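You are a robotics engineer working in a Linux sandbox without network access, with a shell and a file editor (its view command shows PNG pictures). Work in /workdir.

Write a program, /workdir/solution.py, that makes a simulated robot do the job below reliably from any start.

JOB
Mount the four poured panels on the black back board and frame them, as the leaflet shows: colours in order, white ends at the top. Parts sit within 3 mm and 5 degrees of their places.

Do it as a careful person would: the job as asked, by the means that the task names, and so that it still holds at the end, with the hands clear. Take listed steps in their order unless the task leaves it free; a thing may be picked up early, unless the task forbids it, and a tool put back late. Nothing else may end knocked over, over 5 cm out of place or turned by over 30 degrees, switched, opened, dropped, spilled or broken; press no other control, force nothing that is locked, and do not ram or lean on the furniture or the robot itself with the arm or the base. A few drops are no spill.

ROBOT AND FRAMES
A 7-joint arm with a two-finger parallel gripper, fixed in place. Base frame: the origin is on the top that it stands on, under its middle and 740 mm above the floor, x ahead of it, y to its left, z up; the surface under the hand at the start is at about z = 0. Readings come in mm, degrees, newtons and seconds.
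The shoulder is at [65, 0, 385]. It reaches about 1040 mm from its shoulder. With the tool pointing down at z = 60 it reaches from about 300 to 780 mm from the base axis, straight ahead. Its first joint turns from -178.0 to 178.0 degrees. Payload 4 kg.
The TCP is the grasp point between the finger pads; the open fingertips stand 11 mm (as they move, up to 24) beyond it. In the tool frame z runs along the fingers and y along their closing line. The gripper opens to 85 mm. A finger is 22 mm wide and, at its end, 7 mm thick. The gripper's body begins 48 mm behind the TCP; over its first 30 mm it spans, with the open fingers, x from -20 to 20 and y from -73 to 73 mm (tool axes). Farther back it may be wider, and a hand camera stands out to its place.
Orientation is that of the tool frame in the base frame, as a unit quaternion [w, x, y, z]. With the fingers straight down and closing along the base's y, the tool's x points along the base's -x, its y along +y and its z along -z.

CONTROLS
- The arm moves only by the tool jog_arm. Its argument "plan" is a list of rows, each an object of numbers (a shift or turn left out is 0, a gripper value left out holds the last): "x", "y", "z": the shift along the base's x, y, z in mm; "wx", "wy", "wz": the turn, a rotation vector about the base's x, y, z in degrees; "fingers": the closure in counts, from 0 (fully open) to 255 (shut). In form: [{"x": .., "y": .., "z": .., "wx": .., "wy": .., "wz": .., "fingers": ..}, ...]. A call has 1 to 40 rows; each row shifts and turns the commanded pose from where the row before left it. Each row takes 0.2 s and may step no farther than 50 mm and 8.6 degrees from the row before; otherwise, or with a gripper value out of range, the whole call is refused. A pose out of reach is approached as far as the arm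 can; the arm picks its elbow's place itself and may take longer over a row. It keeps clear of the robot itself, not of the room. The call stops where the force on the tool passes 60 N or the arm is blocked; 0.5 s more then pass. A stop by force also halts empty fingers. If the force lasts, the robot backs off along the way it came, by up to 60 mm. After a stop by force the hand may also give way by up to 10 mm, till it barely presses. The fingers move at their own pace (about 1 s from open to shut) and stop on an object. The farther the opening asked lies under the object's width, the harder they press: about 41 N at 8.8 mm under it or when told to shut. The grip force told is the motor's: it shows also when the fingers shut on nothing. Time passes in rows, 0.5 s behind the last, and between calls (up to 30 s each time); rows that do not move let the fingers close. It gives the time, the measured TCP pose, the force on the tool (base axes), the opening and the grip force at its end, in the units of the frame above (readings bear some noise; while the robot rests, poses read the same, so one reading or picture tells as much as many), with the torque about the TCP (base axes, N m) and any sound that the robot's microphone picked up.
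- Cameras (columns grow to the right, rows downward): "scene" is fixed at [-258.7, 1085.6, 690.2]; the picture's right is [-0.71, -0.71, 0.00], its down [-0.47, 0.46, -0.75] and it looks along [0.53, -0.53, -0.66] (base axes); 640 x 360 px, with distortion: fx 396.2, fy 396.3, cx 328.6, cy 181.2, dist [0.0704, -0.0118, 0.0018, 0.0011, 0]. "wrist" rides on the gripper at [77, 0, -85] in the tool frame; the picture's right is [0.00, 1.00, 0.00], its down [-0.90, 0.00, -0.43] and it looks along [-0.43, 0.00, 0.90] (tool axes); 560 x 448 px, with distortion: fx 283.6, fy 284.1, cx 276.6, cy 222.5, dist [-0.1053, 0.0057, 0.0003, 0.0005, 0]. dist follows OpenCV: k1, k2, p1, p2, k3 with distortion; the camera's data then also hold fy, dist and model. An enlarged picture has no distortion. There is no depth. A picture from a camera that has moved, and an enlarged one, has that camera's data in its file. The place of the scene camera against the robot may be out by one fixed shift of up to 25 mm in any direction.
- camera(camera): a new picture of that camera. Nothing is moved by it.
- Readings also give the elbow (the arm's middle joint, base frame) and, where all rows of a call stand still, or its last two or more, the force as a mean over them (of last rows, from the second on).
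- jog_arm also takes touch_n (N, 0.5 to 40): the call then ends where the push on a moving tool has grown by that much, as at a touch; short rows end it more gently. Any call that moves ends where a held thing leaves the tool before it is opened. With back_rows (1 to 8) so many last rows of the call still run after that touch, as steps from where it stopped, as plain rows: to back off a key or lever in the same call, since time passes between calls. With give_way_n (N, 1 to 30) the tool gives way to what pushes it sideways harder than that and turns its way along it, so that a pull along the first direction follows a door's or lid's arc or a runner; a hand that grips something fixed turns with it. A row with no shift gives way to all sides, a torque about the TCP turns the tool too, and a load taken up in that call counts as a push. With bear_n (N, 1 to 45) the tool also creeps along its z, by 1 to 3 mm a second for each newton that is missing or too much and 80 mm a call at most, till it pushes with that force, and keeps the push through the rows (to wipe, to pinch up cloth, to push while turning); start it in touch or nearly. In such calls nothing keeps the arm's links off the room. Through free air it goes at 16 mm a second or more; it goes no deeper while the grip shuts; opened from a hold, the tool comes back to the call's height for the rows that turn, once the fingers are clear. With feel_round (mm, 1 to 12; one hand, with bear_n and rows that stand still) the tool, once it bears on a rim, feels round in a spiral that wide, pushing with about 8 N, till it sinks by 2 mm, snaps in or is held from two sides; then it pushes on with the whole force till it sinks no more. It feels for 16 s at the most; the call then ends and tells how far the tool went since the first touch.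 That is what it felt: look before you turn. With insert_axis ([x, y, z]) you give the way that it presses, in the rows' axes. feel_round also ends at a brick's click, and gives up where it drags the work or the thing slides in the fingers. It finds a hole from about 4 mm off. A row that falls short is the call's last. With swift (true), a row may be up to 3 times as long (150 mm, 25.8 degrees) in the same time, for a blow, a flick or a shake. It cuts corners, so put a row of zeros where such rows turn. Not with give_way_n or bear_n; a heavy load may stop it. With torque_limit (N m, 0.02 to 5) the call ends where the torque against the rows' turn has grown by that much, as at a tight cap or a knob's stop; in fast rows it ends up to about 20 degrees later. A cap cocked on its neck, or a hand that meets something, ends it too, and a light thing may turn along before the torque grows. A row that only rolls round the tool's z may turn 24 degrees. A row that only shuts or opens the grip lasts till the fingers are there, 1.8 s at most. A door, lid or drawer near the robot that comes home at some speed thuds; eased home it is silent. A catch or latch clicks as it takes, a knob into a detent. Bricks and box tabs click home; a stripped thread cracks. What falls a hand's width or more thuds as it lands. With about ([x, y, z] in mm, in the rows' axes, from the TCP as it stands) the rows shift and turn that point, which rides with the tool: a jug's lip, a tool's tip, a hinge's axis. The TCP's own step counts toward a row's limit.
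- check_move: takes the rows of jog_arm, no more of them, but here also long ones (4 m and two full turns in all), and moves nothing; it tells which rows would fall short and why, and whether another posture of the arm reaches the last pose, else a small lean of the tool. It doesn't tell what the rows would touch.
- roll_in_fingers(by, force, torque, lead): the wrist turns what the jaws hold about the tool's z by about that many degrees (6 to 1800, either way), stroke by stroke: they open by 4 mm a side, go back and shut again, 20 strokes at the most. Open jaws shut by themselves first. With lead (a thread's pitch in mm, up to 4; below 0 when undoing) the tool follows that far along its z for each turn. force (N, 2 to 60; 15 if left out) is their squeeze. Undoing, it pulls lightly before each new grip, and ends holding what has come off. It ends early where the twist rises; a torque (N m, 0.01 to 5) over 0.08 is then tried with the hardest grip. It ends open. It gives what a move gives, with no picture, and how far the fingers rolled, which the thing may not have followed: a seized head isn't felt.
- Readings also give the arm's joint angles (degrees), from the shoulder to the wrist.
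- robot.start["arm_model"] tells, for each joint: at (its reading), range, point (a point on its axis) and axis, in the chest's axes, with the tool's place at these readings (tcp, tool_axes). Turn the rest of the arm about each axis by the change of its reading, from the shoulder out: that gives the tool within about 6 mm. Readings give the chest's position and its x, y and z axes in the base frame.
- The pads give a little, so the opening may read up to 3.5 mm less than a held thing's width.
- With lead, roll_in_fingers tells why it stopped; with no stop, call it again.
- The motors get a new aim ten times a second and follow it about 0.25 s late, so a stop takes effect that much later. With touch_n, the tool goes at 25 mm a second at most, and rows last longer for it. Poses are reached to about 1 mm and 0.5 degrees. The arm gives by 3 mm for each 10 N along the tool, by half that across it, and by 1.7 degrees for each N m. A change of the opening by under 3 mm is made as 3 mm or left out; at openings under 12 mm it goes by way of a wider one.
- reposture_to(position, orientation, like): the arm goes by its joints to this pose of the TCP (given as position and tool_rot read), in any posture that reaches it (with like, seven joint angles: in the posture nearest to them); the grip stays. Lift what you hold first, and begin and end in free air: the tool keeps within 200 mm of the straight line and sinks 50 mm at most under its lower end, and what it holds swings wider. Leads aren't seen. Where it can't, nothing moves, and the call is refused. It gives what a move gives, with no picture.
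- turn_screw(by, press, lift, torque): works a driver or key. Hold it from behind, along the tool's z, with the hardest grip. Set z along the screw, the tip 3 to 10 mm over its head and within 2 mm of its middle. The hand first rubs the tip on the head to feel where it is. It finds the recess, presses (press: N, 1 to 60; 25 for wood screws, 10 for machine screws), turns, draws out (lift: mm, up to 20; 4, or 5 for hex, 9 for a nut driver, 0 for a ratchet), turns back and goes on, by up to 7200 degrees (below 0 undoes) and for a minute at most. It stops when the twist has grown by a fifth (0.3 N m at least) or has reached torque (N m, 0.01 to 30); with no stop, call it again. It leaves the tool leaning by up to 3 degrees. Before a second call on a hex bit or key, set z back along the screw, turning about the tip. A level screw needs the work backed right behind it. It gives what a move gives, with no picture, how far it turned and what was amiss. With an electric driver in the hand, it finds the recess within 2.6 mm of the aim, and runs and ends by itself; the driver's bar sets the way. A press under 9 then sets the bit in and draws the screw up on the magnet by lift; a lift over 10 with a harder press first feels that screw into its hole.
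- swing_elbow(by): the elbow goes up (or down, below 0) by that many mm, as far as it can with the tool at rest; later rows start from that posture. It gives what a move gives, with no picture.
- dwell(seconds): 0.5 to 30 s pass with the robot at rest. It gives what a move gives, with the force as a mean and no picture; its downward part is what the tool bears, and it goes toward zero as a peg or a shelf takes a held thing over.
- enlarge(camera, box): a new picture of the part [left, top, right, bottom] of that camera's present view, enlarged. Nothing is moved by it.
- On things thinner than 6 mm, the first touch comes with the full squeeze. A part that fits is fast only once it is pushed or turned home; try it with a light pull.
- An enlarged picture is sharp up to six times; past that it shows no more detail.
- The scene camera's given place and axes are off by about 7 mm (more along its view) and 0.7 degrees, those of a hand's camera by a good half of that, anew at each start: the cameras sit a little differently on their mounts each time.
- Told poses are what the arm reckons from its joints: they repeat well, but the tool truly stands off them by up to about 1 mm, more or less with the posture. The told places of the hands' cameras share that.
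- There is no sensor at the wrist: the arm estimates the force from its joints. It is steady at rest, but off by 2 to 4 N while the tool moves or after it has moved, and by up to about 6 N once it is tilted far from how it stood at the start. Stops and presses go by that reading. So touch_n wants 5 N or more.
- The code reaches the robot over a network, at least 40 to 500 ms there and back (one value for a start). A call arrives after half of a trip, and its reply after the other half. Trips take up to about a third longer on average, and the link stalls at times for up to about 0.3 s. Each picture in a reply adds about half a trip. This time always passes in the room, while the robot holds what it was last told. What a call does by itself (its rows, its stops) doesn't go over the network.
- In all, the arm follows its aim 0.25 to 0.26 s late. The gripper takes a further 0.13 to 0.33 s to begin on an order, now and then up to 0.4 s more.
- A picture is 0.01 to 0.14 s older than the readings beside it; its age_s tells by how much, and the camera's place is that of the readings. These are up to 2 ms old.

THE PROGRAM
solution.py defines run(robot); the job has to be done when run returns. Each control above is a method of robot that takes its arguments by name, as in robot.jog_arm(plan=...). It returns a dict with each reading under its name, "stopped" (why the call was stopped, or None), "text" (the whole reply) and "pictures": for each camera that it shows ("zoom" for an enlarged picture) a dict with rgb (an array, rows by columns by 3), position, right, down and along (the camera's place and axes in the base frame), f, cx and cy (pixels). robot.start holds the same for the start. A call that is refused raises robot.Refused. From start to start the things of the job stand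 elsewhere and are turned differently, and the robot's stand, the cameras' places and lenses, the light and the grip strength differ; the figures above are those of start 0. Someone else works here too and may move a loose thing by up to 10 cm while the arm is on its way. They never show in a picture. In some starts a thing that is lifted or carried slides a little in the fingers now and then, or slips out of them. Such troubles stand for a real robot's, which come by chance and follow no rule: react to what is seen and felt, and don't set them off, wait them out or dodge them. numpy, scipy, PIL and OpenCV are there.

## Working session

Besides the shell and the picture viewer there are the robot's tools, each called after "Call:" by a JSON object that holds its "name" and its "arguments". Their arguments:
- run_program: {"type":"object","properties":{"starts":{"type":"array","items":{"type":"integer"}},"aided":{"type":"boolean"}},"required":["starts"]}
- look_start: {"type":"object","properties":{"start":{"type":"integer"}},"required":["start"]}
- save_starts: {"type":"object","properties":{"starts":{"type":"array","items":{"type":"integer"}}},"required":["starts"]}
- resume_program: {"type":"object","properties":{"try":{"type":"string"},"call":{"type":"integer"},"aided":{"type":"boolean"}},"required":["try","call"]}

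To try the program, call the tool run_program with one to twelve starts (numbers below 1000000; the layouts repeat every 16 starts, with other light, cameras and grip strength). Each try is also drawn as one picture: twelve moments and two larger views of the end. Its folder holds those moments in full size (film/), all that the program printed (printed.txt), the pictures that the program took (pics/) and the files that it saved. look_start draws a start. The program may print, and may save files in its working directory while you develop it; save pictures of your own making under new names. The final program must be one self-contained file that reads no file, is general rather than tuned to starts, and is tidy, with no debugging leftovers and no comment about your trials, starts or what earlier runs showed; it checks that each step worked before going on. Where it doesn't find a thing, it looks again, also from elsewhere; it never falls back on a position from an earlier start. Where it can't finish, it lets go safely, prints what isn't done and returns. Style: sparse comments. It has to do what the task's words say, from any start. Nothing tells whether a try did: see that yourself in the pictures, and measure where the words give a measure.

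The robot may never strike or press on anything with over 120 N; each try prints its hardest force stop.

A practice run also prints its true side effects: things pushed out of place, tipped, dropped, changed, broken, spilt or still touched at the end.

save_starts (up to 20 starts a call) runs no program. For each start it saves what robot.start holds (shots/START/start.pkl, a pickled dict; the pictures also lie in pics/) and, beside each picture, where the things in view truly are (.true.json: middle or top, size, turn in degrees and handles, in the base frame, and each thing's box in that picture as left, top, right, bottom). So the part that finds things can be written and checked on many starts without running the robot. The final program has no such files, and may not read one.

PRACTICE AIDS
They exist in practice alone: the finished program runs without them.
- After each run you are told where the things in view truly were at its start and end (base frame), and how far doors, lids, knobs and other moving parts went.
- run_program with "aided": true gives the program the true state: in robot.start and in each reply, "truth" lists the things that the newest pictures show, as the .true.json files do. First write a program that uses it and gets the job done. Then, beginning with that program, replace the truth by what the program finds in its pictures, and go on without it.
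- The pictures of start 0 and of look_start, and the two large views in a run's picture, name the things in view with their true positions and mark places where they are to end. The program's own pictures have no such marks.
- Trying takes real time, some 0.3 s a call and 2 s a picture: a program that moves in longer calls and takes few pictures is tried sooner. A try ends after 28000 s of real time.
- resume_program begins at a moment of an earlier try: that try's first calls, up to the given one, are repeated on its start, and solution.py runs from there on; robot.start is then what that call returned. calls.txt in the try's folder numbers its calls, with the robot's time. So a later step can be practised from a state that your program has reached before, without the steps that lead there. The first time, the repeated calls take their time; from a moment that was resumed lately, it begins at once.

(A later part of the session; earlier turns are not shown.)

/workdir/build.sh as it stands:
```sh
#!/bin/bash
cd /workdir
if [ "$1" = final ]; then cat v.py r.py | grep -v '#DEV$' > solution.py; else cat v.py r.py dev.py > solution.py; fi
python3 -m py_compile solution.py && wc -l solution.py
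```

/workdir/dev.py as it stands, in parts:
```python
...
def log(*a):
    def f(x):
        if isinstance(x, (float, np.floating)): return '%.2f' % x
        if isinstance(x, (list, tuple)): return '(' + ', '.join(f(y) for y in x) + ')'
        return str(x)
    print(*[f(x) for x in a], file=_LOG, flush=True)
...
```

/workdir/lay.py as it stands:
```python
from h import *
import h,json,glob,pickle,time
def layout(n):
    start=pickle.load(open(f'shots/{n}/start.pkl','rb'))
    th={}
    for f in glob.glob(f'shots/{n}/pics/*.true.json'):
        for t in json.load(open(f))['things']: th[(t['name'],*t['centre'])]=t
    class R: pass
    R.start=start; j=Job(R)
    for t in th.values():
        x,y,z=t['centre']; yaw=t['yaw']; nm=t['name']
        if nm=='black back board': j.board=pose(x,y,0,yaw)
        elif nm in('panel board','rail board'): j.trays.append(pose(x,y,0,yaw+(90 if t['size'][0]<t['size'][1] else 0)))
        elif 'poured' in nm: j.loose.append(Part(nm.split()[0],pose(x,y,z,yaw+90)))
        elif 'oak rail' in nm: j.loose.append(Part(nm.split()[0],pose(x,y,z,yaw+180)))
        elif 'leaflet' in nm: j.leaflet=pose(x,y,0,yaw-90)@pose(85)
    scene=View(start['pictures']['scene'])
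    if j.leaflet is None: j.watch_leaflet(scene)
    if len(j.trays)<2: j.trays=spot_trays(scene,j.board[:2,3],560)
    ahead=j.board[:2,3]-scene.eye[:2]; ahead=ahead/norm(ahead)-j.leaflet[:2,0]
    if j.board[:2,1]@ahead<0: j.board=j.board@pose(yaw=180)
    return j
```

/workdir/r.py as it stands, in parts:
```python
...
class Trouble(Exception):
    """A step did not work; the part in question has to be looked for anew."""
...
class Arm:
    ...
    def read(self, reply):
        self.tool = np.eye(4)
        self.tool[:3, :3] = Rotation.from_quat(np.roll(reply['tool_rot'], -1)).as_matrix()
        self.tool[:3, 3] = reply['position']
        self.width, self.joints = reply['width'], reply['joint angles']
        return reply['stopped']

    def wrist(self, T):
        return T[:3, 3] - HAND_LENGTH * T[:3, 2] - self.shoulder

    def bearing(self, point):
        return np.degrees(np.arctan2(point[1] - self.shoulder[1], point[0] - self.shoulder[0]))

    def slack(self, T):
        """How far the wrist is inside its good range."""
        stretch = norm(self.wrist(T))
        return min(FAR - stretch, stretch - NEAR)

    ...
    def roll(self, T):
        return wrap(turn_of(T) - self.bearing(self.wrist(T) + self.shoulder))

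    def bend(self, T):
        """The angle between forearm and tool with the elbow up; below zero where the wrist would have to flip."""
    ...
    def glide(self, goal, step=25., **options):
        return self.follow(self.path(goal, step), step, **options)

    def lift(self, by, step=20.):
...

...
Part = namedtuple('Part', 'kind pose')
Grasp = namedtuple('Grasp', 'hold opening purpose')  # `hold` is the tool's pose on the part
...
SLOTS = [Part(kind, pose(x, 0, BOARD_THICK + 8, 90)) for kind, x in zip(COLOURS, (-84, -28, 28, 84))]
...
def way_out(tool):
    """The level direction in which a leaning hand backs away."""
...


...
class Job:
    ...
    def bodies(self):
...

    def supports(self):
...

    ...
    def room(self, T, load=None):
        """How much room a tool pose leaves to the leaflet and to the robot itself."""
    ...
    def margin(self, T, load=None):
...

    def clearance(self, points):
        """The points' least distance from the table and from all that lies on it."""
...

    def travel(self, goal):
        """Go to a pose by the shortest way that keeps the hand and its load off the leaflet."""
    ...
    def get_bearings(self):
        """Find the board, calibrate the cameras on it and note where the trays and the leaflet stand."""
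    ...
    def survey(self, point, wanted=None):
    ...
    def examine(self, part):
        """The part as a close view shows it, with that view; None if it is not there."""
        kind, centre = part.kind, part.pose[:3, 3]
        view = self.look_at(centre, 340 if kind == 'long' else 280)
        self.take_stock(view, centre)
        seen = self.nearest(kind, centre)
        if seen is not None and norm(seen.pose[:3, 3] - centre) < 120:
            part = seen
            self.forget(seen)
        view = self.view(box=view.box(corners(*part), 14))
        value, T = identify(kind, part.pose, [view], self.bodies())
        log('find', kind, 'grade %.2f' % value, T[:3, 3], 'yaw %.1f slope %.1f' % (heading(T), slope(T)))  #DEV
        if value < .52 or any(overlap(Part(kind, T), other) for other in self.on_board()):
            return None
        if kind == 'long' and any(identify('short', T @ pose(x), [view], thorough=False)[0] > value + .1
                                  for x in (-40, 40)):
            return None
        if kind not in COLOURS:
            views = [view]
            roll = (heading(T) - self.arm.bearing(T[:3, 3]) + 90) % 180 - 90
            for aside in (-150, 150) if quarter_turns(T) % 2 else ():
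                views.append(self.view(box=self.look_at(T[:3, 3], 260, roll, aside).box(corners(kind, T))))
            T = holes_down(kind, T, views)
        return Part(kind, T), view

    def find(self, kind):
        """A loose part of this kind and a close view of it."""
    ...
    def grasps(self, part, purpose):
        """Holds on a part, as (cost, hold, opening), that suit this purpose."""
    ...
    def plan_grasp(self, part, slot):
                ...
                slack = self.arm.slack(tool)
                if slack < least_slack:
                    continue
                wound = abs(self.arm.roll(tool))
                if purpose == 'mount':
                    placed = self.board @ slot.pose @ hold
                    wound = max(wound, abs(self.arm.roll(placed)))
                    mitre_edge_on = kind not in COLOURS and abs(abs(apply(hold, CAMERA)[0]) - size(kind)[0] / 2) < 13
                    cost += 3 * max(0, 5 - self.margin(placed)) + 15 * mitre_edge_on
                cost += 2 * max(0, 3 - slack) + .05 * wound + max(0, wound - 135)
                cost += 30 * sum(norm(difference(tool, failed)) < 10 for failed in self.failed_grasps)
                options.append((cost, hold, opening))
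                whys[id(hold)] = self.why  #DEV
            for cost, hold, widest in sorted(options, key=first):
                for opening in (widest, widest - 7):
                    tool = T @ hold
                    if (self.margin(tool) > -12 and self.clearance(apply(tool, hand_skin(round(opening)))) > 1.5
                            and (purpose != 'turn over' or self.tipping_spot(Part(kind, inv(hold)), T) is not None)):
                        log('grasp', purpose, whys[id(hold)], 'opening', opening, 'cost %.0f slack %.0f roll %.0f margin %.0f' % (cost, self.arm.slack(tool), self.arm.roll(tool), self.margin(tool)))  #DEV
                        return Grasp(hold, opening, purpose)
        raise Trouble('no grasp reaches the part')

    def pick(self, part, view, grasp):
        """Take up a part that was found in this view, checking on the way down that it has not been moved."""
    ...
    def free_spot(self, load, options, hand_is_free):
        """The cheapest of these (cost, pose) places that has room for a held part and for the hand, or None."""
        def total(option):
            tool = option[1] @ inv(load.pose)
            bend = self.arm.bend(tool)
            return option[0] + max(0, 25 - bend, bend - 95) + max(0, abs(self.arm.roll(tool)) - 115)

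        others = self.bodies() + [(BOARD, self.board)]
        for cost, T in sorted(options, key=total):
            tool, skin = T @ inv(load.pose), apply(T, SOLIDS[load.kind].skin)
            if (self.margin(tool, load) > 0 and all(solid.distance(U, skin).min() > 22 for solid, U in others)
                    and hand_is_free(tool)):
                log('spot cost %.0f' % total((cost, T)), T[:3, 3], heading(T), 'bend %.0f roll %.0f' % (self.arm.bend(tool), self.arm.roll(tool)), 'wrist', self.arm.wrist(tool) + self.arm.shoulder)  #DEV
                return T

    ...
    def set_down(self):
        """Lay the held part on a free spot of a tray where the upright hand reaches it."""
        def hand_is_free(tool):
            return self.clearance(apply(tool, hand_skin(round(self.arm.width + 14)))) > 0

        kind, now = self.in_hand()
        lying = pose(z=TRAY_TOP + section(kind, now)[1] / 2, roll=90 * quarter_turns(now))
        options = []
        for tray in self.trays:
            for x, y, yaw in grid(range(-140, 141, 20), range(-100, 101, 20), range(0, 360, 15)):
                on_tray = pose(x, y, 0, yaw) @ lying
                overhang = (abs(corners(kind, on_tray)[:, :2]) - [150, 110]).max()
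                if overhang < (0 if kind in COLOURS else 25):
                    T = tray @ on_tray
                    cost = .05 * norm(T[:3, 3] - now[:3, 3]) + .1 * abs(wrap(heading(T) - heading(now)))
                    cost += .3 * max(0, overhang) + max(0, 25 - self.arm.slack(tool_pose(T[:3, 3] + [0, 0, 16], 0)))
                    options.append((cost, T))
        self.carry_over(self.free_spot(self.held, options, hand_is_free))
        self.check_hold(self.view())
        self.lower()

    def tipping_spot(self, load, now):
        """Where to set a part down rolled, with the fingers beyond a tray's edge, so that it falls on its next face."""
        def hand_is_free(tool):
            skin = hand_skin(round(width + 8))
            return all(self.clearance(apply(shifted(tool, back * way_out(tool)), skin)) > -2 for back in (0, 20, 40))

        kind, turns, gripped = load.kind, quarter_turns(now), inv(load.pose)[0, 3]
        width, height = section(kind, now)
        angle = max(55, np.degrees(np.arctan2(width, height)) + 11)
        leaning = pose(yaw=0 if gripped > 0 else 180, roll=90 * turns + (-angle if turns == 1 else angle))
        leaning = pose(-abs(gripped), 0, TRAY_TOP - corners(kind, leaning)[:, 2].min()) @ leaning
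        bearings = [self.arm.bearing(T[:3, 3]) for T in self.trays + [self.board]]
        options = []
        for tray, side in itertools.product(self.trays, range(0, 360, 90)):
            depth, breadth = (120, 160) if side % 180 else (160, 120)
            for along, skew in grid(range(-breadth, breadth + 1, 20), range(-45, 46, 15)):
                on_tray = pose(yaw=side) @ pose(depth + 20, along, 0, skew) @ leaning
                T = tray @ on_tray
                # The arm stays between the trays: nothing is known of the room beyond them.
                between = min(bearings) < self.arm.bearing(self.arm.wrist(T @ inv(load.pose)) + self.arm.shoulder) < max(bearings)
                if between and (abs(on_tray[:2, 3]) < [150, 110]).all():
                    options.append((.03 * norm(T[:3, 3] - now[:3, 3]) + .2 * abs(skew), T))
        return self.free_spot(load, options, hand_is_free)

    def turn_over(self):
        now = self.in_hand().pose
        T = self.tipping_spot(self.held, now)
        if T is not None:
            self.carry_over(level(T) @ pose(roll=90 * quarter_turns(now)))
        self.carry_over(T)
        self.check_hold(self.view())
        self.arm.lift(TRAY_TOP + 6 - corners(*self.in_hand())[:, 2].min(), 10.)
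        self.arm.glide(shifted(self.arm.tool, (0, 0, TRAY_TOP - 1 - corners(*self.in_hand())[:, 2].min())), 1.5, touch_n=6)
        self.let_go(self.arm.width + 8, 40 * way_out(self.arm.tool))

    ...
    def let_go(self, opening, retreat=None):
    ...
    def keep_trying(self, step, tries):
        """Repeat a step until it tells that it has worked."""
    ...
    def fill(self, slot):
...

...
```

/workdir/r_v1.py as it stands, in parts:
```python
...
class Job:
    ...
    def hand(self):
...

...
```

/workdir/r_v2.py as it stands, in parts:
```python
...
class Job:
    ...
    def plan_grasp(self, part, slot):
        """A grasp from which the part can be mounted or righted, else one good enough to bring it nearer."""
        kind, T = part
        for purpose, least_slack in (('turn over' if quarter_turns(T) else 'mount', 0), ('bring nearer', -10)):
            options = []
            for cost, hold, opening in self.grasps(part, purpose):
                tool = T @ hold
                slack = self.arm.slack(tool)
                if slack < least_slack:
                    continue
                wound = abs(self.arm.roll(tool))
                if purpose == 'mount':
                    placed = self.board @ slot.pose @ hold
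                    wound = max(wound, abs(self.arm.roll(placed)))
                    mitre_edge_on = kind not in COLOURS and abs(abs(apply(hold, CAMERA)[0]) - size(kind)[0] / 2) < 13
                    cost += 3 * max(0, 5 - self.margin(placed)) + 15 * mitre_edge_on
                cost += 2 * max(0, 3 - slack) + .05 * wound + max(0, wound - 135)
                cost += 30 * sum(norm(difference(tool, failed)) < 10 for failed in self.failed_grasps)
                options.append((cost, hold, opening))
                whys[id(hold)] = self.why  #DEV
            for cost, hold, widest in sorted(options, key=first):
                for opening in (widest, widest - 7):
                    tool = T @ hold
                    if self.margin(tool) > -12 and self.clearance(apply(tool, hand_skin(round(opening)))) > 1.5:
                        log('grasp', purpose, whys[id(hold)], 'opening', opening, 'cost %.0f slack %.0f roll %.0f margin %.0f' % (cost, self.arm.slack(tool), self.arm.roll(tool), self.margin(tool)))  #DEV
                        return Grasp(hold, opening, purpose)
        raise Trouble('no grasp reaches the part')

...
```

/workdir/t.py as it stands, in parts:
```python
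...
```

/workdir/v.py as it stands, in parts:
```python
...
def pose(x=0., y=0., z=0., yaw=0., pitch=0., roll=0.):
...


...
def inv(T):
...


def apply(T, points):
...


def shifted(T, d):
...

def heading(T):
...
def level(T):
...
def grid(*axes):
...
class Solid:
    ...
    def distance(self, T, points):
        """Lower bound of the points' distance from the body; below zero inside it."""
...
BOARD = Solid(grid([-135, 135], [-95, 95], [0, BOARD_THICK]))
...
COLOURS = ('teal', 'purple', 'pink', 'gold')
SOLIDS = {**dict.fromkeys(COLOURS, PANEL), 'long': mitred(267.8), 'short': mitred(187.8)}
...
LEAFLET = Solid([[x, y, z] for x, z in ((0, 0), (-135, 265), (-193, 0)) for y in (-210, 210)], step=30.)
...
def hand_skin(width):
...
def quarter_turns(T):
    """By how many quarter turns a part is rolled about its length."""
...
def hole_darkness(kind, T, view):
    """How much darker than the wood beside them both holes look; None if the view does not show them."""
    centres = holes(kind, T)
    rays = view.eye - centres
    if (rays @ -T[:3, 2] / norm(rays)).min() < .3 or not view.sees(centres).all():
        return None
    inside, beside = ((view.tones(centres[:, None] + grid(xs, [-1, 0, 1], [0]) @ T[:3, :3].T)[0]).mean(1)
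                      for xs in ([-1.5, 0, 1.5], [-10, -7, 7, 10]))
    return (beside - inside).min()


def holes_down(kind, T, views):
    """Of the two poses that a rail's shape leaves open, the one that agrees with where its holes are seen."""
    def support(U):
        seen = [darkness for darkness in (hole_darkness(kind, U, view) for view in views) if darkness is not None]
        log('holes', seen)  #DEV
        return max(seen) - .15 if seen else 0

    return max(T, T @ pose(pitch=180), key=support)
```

```bash
cd /workdir; sed -i "s/yaw=t\['yaw'\]/yaw=t.get('yaw',0)/" lay.py; python3 t.py
```

```text
0 8 --/--   --/--   4/--    27/0    0/27   
1 8 46/--   --/46   44/--   53/6    6/53   
2 8 2/18    18/2    4/17    13/1    1/13   
3 8 4/17    17/4    4/17    60/0    0/60   
4 8 4/16    16/4    4/15    --/2    2/--   
5 8 4/17    17/4    4/15    48/2    2/48   
6 8 49/21   21/49   3/19    28/0    0/28   
7 8 57/23   23/57   55/21   42/5    5/42   
8 8 --/23   23/--   84/22   31/5    5/31   
9 8 --/23   23/--   85/22   39/4    4/39   
10 8 2/16    16/2    4/16    --/4    4/--   
11 8 5/17    17/5    4/17    31/3    3/31   
12 8 --/18   18/--   5/16    55/1    1/55   
13 8 41/--   --/41   8/--    25/3    3/25   
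14 8 4/18    18/4    5/17    38/0    0/38   
15 8 4/17    17/4    4/15    17/2    2/17   
```

```bash
cd /workdir; python3 - <<'E'
r=open('r.py').read()
def rep(s,a,b):
    assert s.count(a)==1,(s.count(a),a)
    return s.replace(a,b)
r=rep(r,'''"""The cheapest of these (cost, pose) places that has room for a held part and for the hand, or None."""''','''"""The cheapest of these (cost, pose) places that has room for a held part and for the hand."""''')
r=rep(r,'''#DEV
                return T

    def carry_over(self, T):
        if T is None:
            raise Trouble('there is no free spot for the part')
''','''#DEV
                return total((cost, T)), T
        raise Trouble('there is no free spot for the part')

    def carry_over(self, T):
''')
r=rep(r,"self.carry_over(self.free_spot(self.held, options, hand_is_free))","self.carry_over(self.free_spot(self.held, options, hand_is_free)[1])")
r=rep(r,'''        T = self.tipping_spot(self.held, now)
        if T is not None:
            self.carry_over(level(T) @ pose(roll=90 * quarter_turns(now)))
''','''        _, T = self.tipping_spot(self.held, now)
        self.carry_over(level(T) @ pose(roll=90 * quarter_turns(now)))
''')
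r=rep(r,'''                    if (self.margin(tool) > -12 and self.clearance(apply(tool, hand_skin(round(opening)))) > 1.5
                            and (purpose != 'turn over' or self.tipping_spot(Part(kind, inv(hold)), T) is not None)):
''','''                    if self.margin(tool) > -12 and self.clearance(apply(tool, hand_skin(round(opening)))) > 1.5:
''')
r=rep(r,'''                    cost += 3 * max(0, 5 - self.margin(placed)) + 15 * mitre_edge_on
''','''                    cost += 3 * max(0, 5 - self.margin(placed)) + 15 * mitre_edge_on
                elif purpose == 'turn over':
                    try:
                        cost += self.tipping_spot(Part(kind, inv(hold)), T)[0]
                    except Trouble:
                        continue
''')
r=rep(r,'''                between = min(bearings) < self.arm.bearing(self.arm.wrist(T @ inv(load.pose)) + self.arm.shoulder) < max(bearings)
                if between and (abs(on_tray[:2, 3]) < [150, 110]).all():
''','''                bearing = self.arm.bearing(self.arm.wrist(T @ inv(load.pose)) + self.arm.shoulder)
                if min(bearings) < bearing < max(bearings) and (abs(on_tray[:2, 3]) < [150, 110]).all():
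''')
open('r.py','w').write(r)
E
./build.sh; cat > t2.py <<'E'
from lay import *
import matplotlib
E
python3 t2.py; cat > t2.py <<'E'
from lay import *
h._LOG=open('/dev/null','w')
ims=[]
for n in (0,1,8,13):
    j=layout(n); allp=list(j.loose); kind='long'; part=[p for p in allp if p.kind==kind][0]
    j.mounted=SLOTS[:4]; j.loose=[p for p in allp if p.kind not in COLOURS and p is not part]
    im=np.full((450,560,3),255,np.uint8); P=lambda p:(int((p[0]+250)/2),int(450-(p[1]+50)/2))
    for s,T in j.bodies()+j.supports()+[(LEAFLET,j.leaflet)]:
        cv2.polylines(im,[cv2.convexHull(np.array([P(p) for p in apply(T,s.corners)]))],True,(0,0,0))
    cv2.circle(im,P(j.arm.shoulder),5,(255,0,0),-1); cv2.circle(im,P(j.arm.shoulder),333,(255,200,200))
    T=pose(*part.pose[:2,3],17,heading(part.pose),0,90)
    def fs(load,options,free):
        others=j.bodies()+[(BOARD,j.board)]
        for c,U in options:
            tool=U@inv(load.pose); skin=apply(U,SOLIDS[kind].skin)
            col=(255,0,0) if j.arm.slack(tool)<0 else (255,160,0) if j.room(tool,load)<0 else (0,0,255) if not all(s.distance(V,skin).min()>22 for s,V in others) else (160,0,160) if not free(tool) else (0,200,0)
            a=tool[:3,3]; cv2.line(im,P(a),P(a-40*tool[:3,2]),col)
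    j.free_spot=fs
    for cost,hold,op in j.grasps(Part(kind,T),'turn over'):
        if j.why[2]==0: j.tipping_spot(Part(kind,inv(hold)),T)
    ims.append(im)
cv2.imwrite('t1.png',np.vstack([np.hstack(ims[:2]),np.hstack(ims[2:])])[...,::-1])
E
python3 t2.py
```

```text
1581 solution.pyTraceback (most recent call last):
  File "/workdir/t2.py", line 2, in <module>
    import matplotlib
ModuleNotFoundError: No module named 'matplotlib'
```

View /workdir/t1.png

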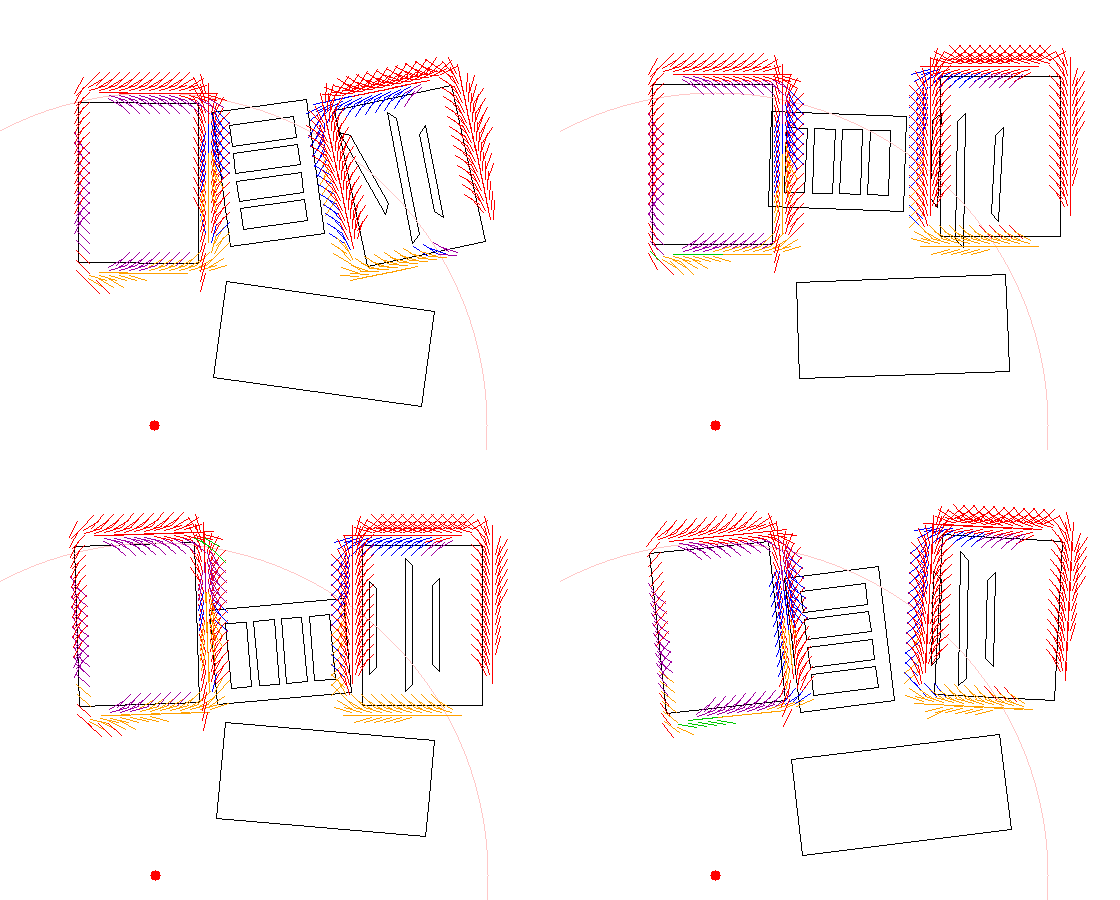

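```bash
cd /workdir; python3 - <<'E'
r=open('r.py').read()
def rep(s,a,b):
    assert s.count(a)==1,(s.count(a),a)
    return s.replace(a,b)
r=rep(r,'''        if kind not in COLOURS:
            views = [view]
''','''        if kind not in COLOURS or quarter_turns(T) % 2:
            views = [view]
''')
open('r.py','w').write(r)
v=open('v.py').read()
v=rep(v,"How much darker than the wood beside them both holes look","How much darker than the face beside them both holes look")
v=rep(v,"Of the two poses that a rail's shape leaves open","Of the two poses that a part's shape leaves open")
open('v.py','w').write(v)
E
cat > dev_tip.py <<'E'

# ---- dev test: tip a rail over, then mount it
def _work(self):
    self.keep_trying(lambda: self.get_bearings() or True, 2)
    for tray in sorted(self.trays, key=lambda T: self.arm.bearing(T[:3, 3])):
        self.keep_trying(lambda: self.survey(tray[:3, 3]) or True, 2)
    def tip(kind):
        part, view = self.find(kind)
        opts = []
        fake = part.pose @ pose(roll=-90) if kind in COLOURS else part.pose
        for cost, hold, opening in self.grasps(part, 'turn over'):
            tool = part.pose @ hold
            if self.margin(tool) > 0 and self.clearance(apply(tool, hand_skin(round(opening)))) > 1.5:
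                with suppress(Trouble):
                    opts.append((cost + (0 if kind in COLOURS else self.tipping_spot(Part(kind, inv(hold)), part.pose)[0]) + abs(self.arm.roll(tool)) * .1, hold, opening))
        if not opts: return True
        _, hold, opening = min(opts, key=first)
        self.pick(part, view, Grasp(hold, opening, 'turn over'))
        if kind in COLOURS:
            tray = max(self.trays, key=lambda T: self.arm.bearing(T[:3, 3]))
            best = []
            for yaw, sgn in grid(range(0, 360, 15), [1, -1]):
                T = pose(*part.pose[:2, 3], 75, yaw, 0, 86 * sgn); tool = T @ inv(self.held.pose)
                b = self.arm.bearing(self.arm.wrist(tool) + self.arm.shoulder)
                if self.margin(tool) > 0 and b < self.arm.bearing(tray[:3, 3]) - 8: best.append((abs(self.arm.bend(tool) - 75) + abs(self.arm.roll(tool)) * .2, tool))
            if not best: return True
            self.arm.lift(40); self.travel(shifted(min(best, key=first)[1], (0, 0, 30)))
            self.arm.lift(-50, 2.) if False else self.arm.glide(shifted(self.arm.tool, (0, 0, -62)), 3., touch_n=7)
            self.let_go(self.arm.width + 12, 40 * way_out(self.arm.tool))
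        else:
            self.turn_over()
        return True
    for kind, slots in (('teal', SLOTS[:1]), ('long', SLOTS[4:6])):
        log('===== TIP', kind)
        self.keep_trying(lambda: tip(kind), 3)
        for slot in slots:
            log('=====', kind)
            with suppress(Trouble): self.keep_trying(lambda: self.fill(slot), 5)
Job.work = _work
E
cat v.py r.py dev.py dev_tip.py > solution.py
```

```text
(no output)
```

Call:
{"name": "run_program", "arguments": {"starts": [15,7,2,12]}}

```text
start 15: the program ran to its end; ended at 455 s after 332 calls; force stops 0; side effects: none; picture: runs/015_start15/film.png
truly, at the start (base frame, mm): black back board middle [395.0, 277.0, 10.0], turned 179.0 degrees; long oak rail middle [400.0, -76.0, 20.0], turned 180.0 degrees; long oak rail middle [400.0, 32.0, 20.0], turned 180.0 degrees; short oak rail middle [400.0, -22.0, 20.0], turned 0.0 degrees; short oak rail middle [363.0, 111.0, 20.0], turned 19.0 degrees; teal poured panel middle [309.0, 602.0, 17.0], turned -84.0 degrees; purple poured panel middle [540.0, 529.0, 17.0], turned -4.0 degrees; pink poured panel middle [468.0, 652.0, 17.0], turned 83.0 degrees; gold poured panel middle [298.0, 478.0, 17.0], turned -91.0 degrees; panel board middle [394.0, 561.0, 5.0], turned 96.0 degrees; rail board middle [400.0, 5.0, 5.0], turned 90.0 degrees; picture leaflet middle [104.0, 379.0, 133.0], turned 90.0 degrees
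truly, at the end (base frame, mm): black back board middle [395.0, 277.0, 10.0], turned 179.0 degrees; long oak rail middle [379.0, 558.0, 17.0], turned -24.0 degrees; long oak rail middle [540.0, 61.0, 17.0], turned 28.0 degrees; short oak rail middle [400.0, -22.0, 20.0], turned 0.0 degrees; short oak rail middle [362.0, 103.0, 20.0], turned 10.0 degrees; teal poured panel middle [479.0, 276.0, 19.0], turned 179.0 degrees; purple poured panel middle [544.0, 522.0, 17.0], turned -4.0 degrees; pink poured panel middle [472.0, 645.0, 17.0], turned 83.0 degrees; gold poured panel middle [302.0, 471.0, 17.0], turned -91.0 degrees; panel board middle [397.0, 554.0, 5.0], turned 96.0 degrees; picture leaflet middle [104.0, 379.0, 133.0], turned 90.0 degrees; clean stir stick middle [146.0, 811.0, 99.0], turned -10.0 degrees; clean stir stick middle [174.0, 843.0, 99.0], turned 111.0 degrees; stick pot middle [150.0, 835.0, 65.0], turned 180.0 degrees; clean stir stick middle [131.0, 851.0, 99.0], turned -132.0 degrees; gold bottle lid middle [457.0, 951.0, 38.0], turned to 0.0 degrees (shut 0.0, open 150.0)
truly, parts that move: gold bottle lid turns from 0 (shut) to 150 (open) degrees: 0 at the start, 0 to 0 on the way, 0 at the end
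Not mounted: purple panel, pink panel, gold panel, long rail, long rail, short rail, short rail

start 7: the program ran to its end; ended at 323 s after 219 calls; force stops 0; side effects: none; picture: runs/015_start7/film.png
truly, at the start (base frame, mm): black back board middle [310.0, 470.0, 10.0], turned 180.0 degrees; long oak rail middle [671.0, 493.0, 20.0], turned -91.0 degrees; long oak rail middle [563.0, 496.0, 20.0], turned -91.0 degrees; short oak rail middle [621.0, 532.0, 20.0], turned -102.0 degrees; short oak rail middle [509.0, 497.0, 20.0], turned -91.0 degrees; teal poured panel middle [-73.0, 408.0, 17.0], turned -3.0 degrees; purple poured panel middle [94.0, 570.0, 17.0], turned -117.0 degrees; pink poured panel middle [-89.0, 568.0, 17.0], turned -22.0 degrees; gold poured panel middle [75.0, 420.0, 17.0], turned 180.0 degrees; panel board middle [25.0, 500.0, 5.0], turned 180.0 degrees; picture leaflet middle [432.0, 207.0, 133.0], turned 177.0 degrees
truly, at the end (base frame, mm): black back board middle [310.0, 470.0, 10.0], turned 180.0 degrees; long oak rail middle [311.0, 557.0, 22.0], turned 180.0 degrees; long oak rail middle [310.0, 383.0, 22.0], turned 0.0 degrees; short oak rail middle [621.0, 532.0, 20.0], turned -102.0 degrees; short oak rail middle [509.0, 497.0, 20.0], turned -91.0 degrees; teal poured panel middle [395.0, 470.0, 19.0], turned 180.0 degrees; purple poured panel middle [94.0, 570.0, 17.0], turned -116.0 degrees; pink poured panel middle [-89.0, 568.0, 17.0], turned -22.0 degrees; gold poured panel middle [75.0, 420.0, 17.0], turned -180.0 degrees; panel board middle [25.0, 500.0, 5.0], turned -180.0 degrees; picture leaflet middle [432.0, 207.0, 133.0], turned 177.0 degrees; rail board middle [590.0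, 495.0, 5.0], turned 179.0 degrees
truly, parts that move: medium pump slides from 0 (shut) to 18 (open) mm: -0 at the start, -0 to -0 on the way, -0 at the end
Not mounted: purple panel, pink panel, gold panel, short rail, short rail

start 2: the program ran to its end; ended at 281 s after 202 calls; force stops 0; side effects: none; picture: runs/015_start2/film.png
truly, at the start (base frame, mm): black back board middle [495.0, 123.0, 10.0], turned 134.0 degrees; long oak rail middle [802.0, -83.0, 20.0], turned -136.0 degrees; long oak rail middle [684.0, -48.0, 20.0], turned -135.0 degrees; short oak rail middle [723.0, -86.0, 20.0], turned 45.0 degrees; short oak rail middle [646.0, -10.0, 20.0], turned -135.0 degrees; teal poured panel middle [187.0, 373.0, 17.0], turned 165.0 degrees; purple poured panel middle [455.0, 356.0, 17.0], turned -64.0 degrees; pink poured panel middle [324.0, 477.0, 17.0], turned -32.0 degrees; gold poured panel middle [310.0, 262.0, 17.0], turned 59.0 degrees; panel board middle [300.0, 336.0, 5.0], turned 135.0 degrees; rail board middle [704.0, -67.0, 5.0], turned 135.0 degrees; picture leaflet middle [356.0, -171.0, 133.0], turned 139.0 degrees
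truly, at the end (base frame, mm): black back board middle [495.0, 123.0, 10.0], turned 134.0 degrees; long oak rail middle [557.0, 184.0, 22.0], turned 134.0 degrees; long oak rail middle [433.0, 62.0, 22.0], turned -46.0 degrees; short oak rail middle [723.0, -86.0, 20.0], turned 45.0 degrees; short oak rail middle [646.0, -10.0, 20.0], turned -135.0 degrees; teal poured panel middle [553.0, 63.0, 19.0], turned 134.0 degrees; purple poured panel middle [455.0, 356.0, 17.0], turned -64.0 degrees; pink poured panel middle [324.0, 477.0, 17.0], turned -32.0 degrees; gold poured panel middle [324.0, 240.0, 17.0], turned 59.0 degrees; panel board middle [300.0, 336.0, 5.0], turned 135.0 degrees; rail board middle [704.0, -67.0, 5.0], turned 135.0 degrees; picture leaflet middle [307.0, -220.0, 133.0], turned 144.0 degrees
truly, parts that move: gold bottle lid turns from 0 (shut) to 150 (open) degrees: 0 at the start, 0 to 0 on the way, 0 at the end; medium pump slides from 0 (shut) to 18 (open) mm: -0 at the start, -0 to -0 on the way, -0 at the end
Not mounted: purple panel, pink panel, gold panel, short rail, short rail

start 12: the program ran to its end; ended at 378 s after 264 calls; force stops 0; side effects: none; picture: runs/015_start12/film.png
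truly, at the start (base frame, mm): black back board middle [370.0, 340.0, 10.0], turned 90.0 degrees; long oak rail middle [424.0, -22.0, 20.0], turned 5.0 degrees; long oak rail middle [404.0, 95.0, 20.0], turned -180.0 degrees; short oak rail middle [404.0, 41.0, 20.0], turned 0.0 degrees; short oak rail middle [445.0, 135.0, 20.0], turned 0.0 degrees; teal poured panel middle [302.0, 673.0, 17.0], turned -85.0 degrees; purple poured panel middle [538.0, 585.0, 17.0], turned 7.0 degrees; pink poured panel middle [489.0, 719.0, 17.0], turned 109.0 degrees; gold poured panel middle [326.0, 571.0, 17.0], turned -161.0 degrees; picture leaflet middle [93.0, 378.0, 133.0], turned 92.0 degrees; panel board middle [386.0, 630.0, 5.0], turned 95.0 degrees
truly, at the end (base frame, mm): black back board middle [370.0, 340.0, 10.0], turned 90.0 degrees; long oak rail middle [283.0, 339.0, 22.0], turned -90.0 degrees; long oak rail middle [458.0, 340.0, 22.0], turned 90.0 degrees; short oak rail middle [404.0, 41.0, 20.0], turned 0.0 degrees; short oak rail middle [445.0, 135.0, 20.0], turned 0.0 degrees; teal poured panel middle [370.0, 256.0, 19.0], turned 90.0 degrees; purple poured panel middle [538.0, 585.0, 17.0], turned 7.0 degrees; pink poured panel middle [489.0, 719.0, 17.0], turned 109.0 degrees; gold poured panel middle [326.0, 571.0, 17.0], turned -161.0 degrees; picture leaflet middle [92.0, 378.0, 133.0], turned 92.0 degrees; panel board middle [386.0, 630.0, 5.0], turned 95.0 degrees; rail board middle [404.0, 68.0, 5.0], turned 90.0 degrees
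Not mounted: purple panel, pink panel, gold panel, short rail, short rail
```

```bash
cd /workdir; for s in 15 2; do echo "#### $s"; grep -E '^=====|^TROUBLE|^find|^grasp|^holes \(.+\)|^leaflet|SLID|left the tool|travel room -|^inspect|blocked' runs/015_start$s/log.txt | cut -c1-150; done
```

```text
#### 15
leaflet 0.27 stayed 0.00 best 0.00 [180.05 378.87] 0.00
leaflet 0.27 stayed 0.00 best 0.00 [182.09 377.39] 0.00
===== TIP teal
find teal grade 0.90 [308.88 601.87  16.26] yaw 6.5 slope 0.0
===== teal
find teal grade 0.89 [301.92 621.42  16.69] yaw 28.6 slope 0.0
leaflet 0.22 stayed 0.22 best 0.27 [182.09 380.39] 1.00
grasp mount (0.00, 0.00, 0.00, 0.00, 0.00, 3.00) opening 56.50 cost 6 slack 35 roll -40 margin 35
inspect teal [-0.35 -0.08  0.09  0.45 -0.59 -0.02] error 0.6 (0.88, 0.87, 0.88, 0.88) colour 0.84
===== TIP long
find long grade 0.78 [399.32  32.58  19.88] yaw -0.0 slope 0.0
holes (-0.00)
hold 0.77 SLID 0.69 [-0.39  0.73  3.09  0.   -3.2  -0.05] from first [-0.39  0.73  3.09  0.   -3.2  -0.05]
hold 0.79 SLID 0.73 [ 1.41 -0.59  7.87 -0.03 -3.29  0.39] from first [ 1.41 -0.59  7.87 -0.03 -3.29  0.39]
===== long
find long grade 0.80 [399.31 -75.62  19.69] yaw -0.0 slope 0.0
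holes (0.00)
leaflet 0.28 stayed 0.27 best 0.27 [182.06 377.73] 0.00
grasp mount (0.00, 35.00, 0.00, 0.00, 0.00, 3.00) opening 30.80 cost 19 slack 109 roll 11 margin 109
   #109 jog 2  t 159.10 [359.3, 190.4, 84.8] F [1.5, -0.1, -0.1] w 0.00 21.10 J [18, 43, -19, 124, 44, 18, 104] Ez 690 stopped in row 2: the held thin
TROUBLE stopped in row 2: the held thing left the tool; the commanded pose is now the measured one
find long grade 0.72 [394.85 145.93  -5.16] yaw -176.1 slope 101.3
holes (-0.01)
leaflet 0.27 stayed 0.27 best 0.28 [184.48 383.34] 1.00
TROUBLE no grasp reaches the part
find long grade 0.65 [395.99 147.63  10.42] yaw 3.9 slope 113.7
holes (-0.02)
leaflet 0.28 stayed 0.27 best 0.28 [181.48 378.34] 0.00
grasp turn over (0.00, 45.00, 10.00, 0.00, 0.00, 7.90) opening 37.00 cost 55 slack 178 roll 143 margin 109
travel room -41 (120.00, 0.00, (0, 1))
TROUBLE there is no way past the leaflet
find long grade 0.48 [517.18  30.33  16.74] yaw 1.9 slope 90.0
find long grade 0.67 [374.75 559.23  16.86] yaw 157.0 slope 89.9
holes (-0.02)
leaflet 0.18 stayed 0.16 best 0.28 [177.48 214.34] 3.00
grasp turn over (180.00, 45.00, 0.00, 0.00, 0.00, 7.90) opening 37.00 cost 20 slack 54 roll -80 margin 54
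hold 0.72 SLID 0.60 [-0.81 -2.81 -0.45 -0.02  0.71  0.59] from first [-0.59 -3.1  -0.68 -0.02  0.41  0.61]
find long grade 0.70 [531.39  52.57  10.3 ] yaw -178.0 slope 90.9
holes (0.00)
holes (0.02)
leaflet 0.28 stayed 0.28 best 0.28 [182.48 378.34] 0.00
grasp turn over (0.00, 45.00, 0.00, 0.00, 0.00, 7.90) opening 37.00 cost 1 slack 209 roll -5 margin 209
TROUBLE the fingers met something
===== long
find long grade 0.71 [532.15  52.91   7.26] yaw 1.5 slope 89.2
holes (-0.01)
holes (-0.01)
leaflet 0.27 stayed 0.27 best 0.28 [182.48 378.34] 0.00
grasp turn over (180.00, 45.00, 10.00, 0.00, 0.00, 7.90) opening 37.00 cost 71 slack 162 roll -6 margin 162
TROUBLE the part has been moved
find long grade 0.64 [534.84  53.04  17.18] yaw 1.5 slope 90.0
holes (-0.00)
holes (0.42)
leaflet 0.27 stayed 0.27 best 0.28 [182.48 378.34] 0.00
grasp turn over (180.00, 45.00, -10.00, 0.00, 0.00, 7.90) opening 37.00 cost 14 slack 122 roll -4 margin 122
find long grade 0.65 [533.19 -84.86  17.2 ] yaw -178.3 slope 90.0
holes (0.40)
leaflet 0.27 stayed 0.27 best 0.28 [182.48 378.34] 0.00
grasp turn over (180.00, 45.00, 0.00, 0.00, 0.00, 7.90) opening 37.00 cost 1 slack 177 roll 11 margin 177
find long grade 0.70 [ 530.62 -107.31    8.24] yaw -179.7 slope 90.4
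holes (0.00)
leaflet 0.28 stayed 0.28 best 0.28 [182.48 378.34] 0.00
grasp turn over (180.00, 45.00, 10.00, 0.00, 0.00, 7.90) opening 37.00 cost 41 slack 169 roll 14 margin 169
   #297 jog 14  t 406.90 [568.2, -106.2, 100.8] F [0.9, 0.1, -0.1] w 0.00 21.40 J [-6, 45, 8, 109, -33, 11, 44] Ez 681 stopped in row 7: the held thin
TROUBLE stopped in row 7: the held thing left the tool; the commanded pose is now the measured one
find long grade 0.72 [ 534.12 -106.42    8.37] yaw -177.2 slope 89.5
holes (-0.04)
leaflet 0.27 stayed 0.27 best 0.28 [182.48 378.34] 0.00
grasp turn over (180.00, 45.00, 10.00, 0.00, 0.00, 7.90) opening 37.00 cost 71 slack 171 roll 17 margin 171
hold 0.82 SLID 0.71 [ 1.32  6.4   0.33 -0.    0.22  5.41] from first [ 1.32  6.4   0.33 -0.    0.22  5.41]
TROUBLE there is no free spot for the part
#### 2
leaflet 0.32 stayed 0.00 best 0.00 [410.65 -98.06] 49.00
leaflet 0.32 stayed 0.00 best 0.00 [ 411.74 -106.69] 49.00
===== TIP teal
find teal grade 0.82 [186.5 373.7  17. ] yaw -104.8 slope 0.0
===== teal
find teal grade 0.70 [172.84 410.58  15.48] yaw -153.5 slope 11.1
leaflet 0.33 stayed 0.05 best 0.32 [ 355.74 -150.69] 54.00
grasp mount (180.00, 0.00, 0.00, 0.00, 0.00, 3.00) opening 56.50 cost 3 slack 170 roll -57 margin 170
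TROUBLE the fingers met something
find teal grade 0.73 [172.45 410.88  13.49] yaw -153.3 slope 13.3
leaflet 0.33 stayed 0.33 best 0.33 [ 354.74 -152.69] 54.00
grasp mount (180.00, 12.00, 0.00, 0.00, 0.00, 3.00) opening 56.50 cost 7 slack 196 roll -56 margin 196
inspect teal [-0.15 -0.29  0.52 -0.73 -0.11 -0.08] error 0.8 (0.88, 0.88, 0.89, 0.88) colour 0.62
===== TIP long
find long grade 0.78 [684.12 -47.82  19.97] yaw 44.9 slope 0.1
holes (0.00)
hold 0.75 SLID 0.63 [ 0.25  0.12  3.48  0.01 -3.49 -0.12] from first [ 0.25  0.12  3.48  0.01 -3.49 -0.12]
hold 0.81 SLID 0.65 [ 0.83 -0.85  4.08  0.   -0.63  0.17] from first [ 0.83 -0.85  4.08  0.   -0.63  0.17]
===== long
find long grade 0.70 [783.92  45.31  17.1 ] yaw -133.0 slope 90.0
holes (0.00)
leaflet 0.33 stayed 0.33 best 0.33 [ 354.97 -152.49] 54.00
grasp turn over (0.00, 45.00, 0.00, 0.00, 0.00, 7.90) opening 37.00 cost 7 slack 9 roll -134 margin 9
find long grade 0.79 [779.71  47.34  20.84] yaw 45.9 slope 0.0
holes (0.01)
leaflet 0.33 stayed 0.33 best 0.33 [ 354.97 -150.49] 54.00
grasp mount (180.00, 35.00, 0.00, 0.00, 0.00, 3.00) opening 30.80 cost 8 slack 6 roll -136 margin 6
inspect long [-0.44  0.1  -0.13  0.69 -0.12 -0.19] error 0.7 (0.90, 0.90, 0.91, 0.91) colour 0.89
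===== long
find long grade 0.79 [801.41 -83.18  20.91] yaw 44.3 slope 0.0
holes (0.00)
leaflet 0.33 stayed 0.33 best 0.33 [ 354.98 -150.86] 54.00
grasp mount (180.00, 59.00, -10.00, 0.00, 0.00, 3.00) opening 30.80 cost 24 slack 24 roll -122 margin 24
inspect long [-0.39  0.91  0.23  4.58 -0.12 -0.11] error 2.0 (0.93, 0.93, 0.93, 0.93) colour 0.86
```

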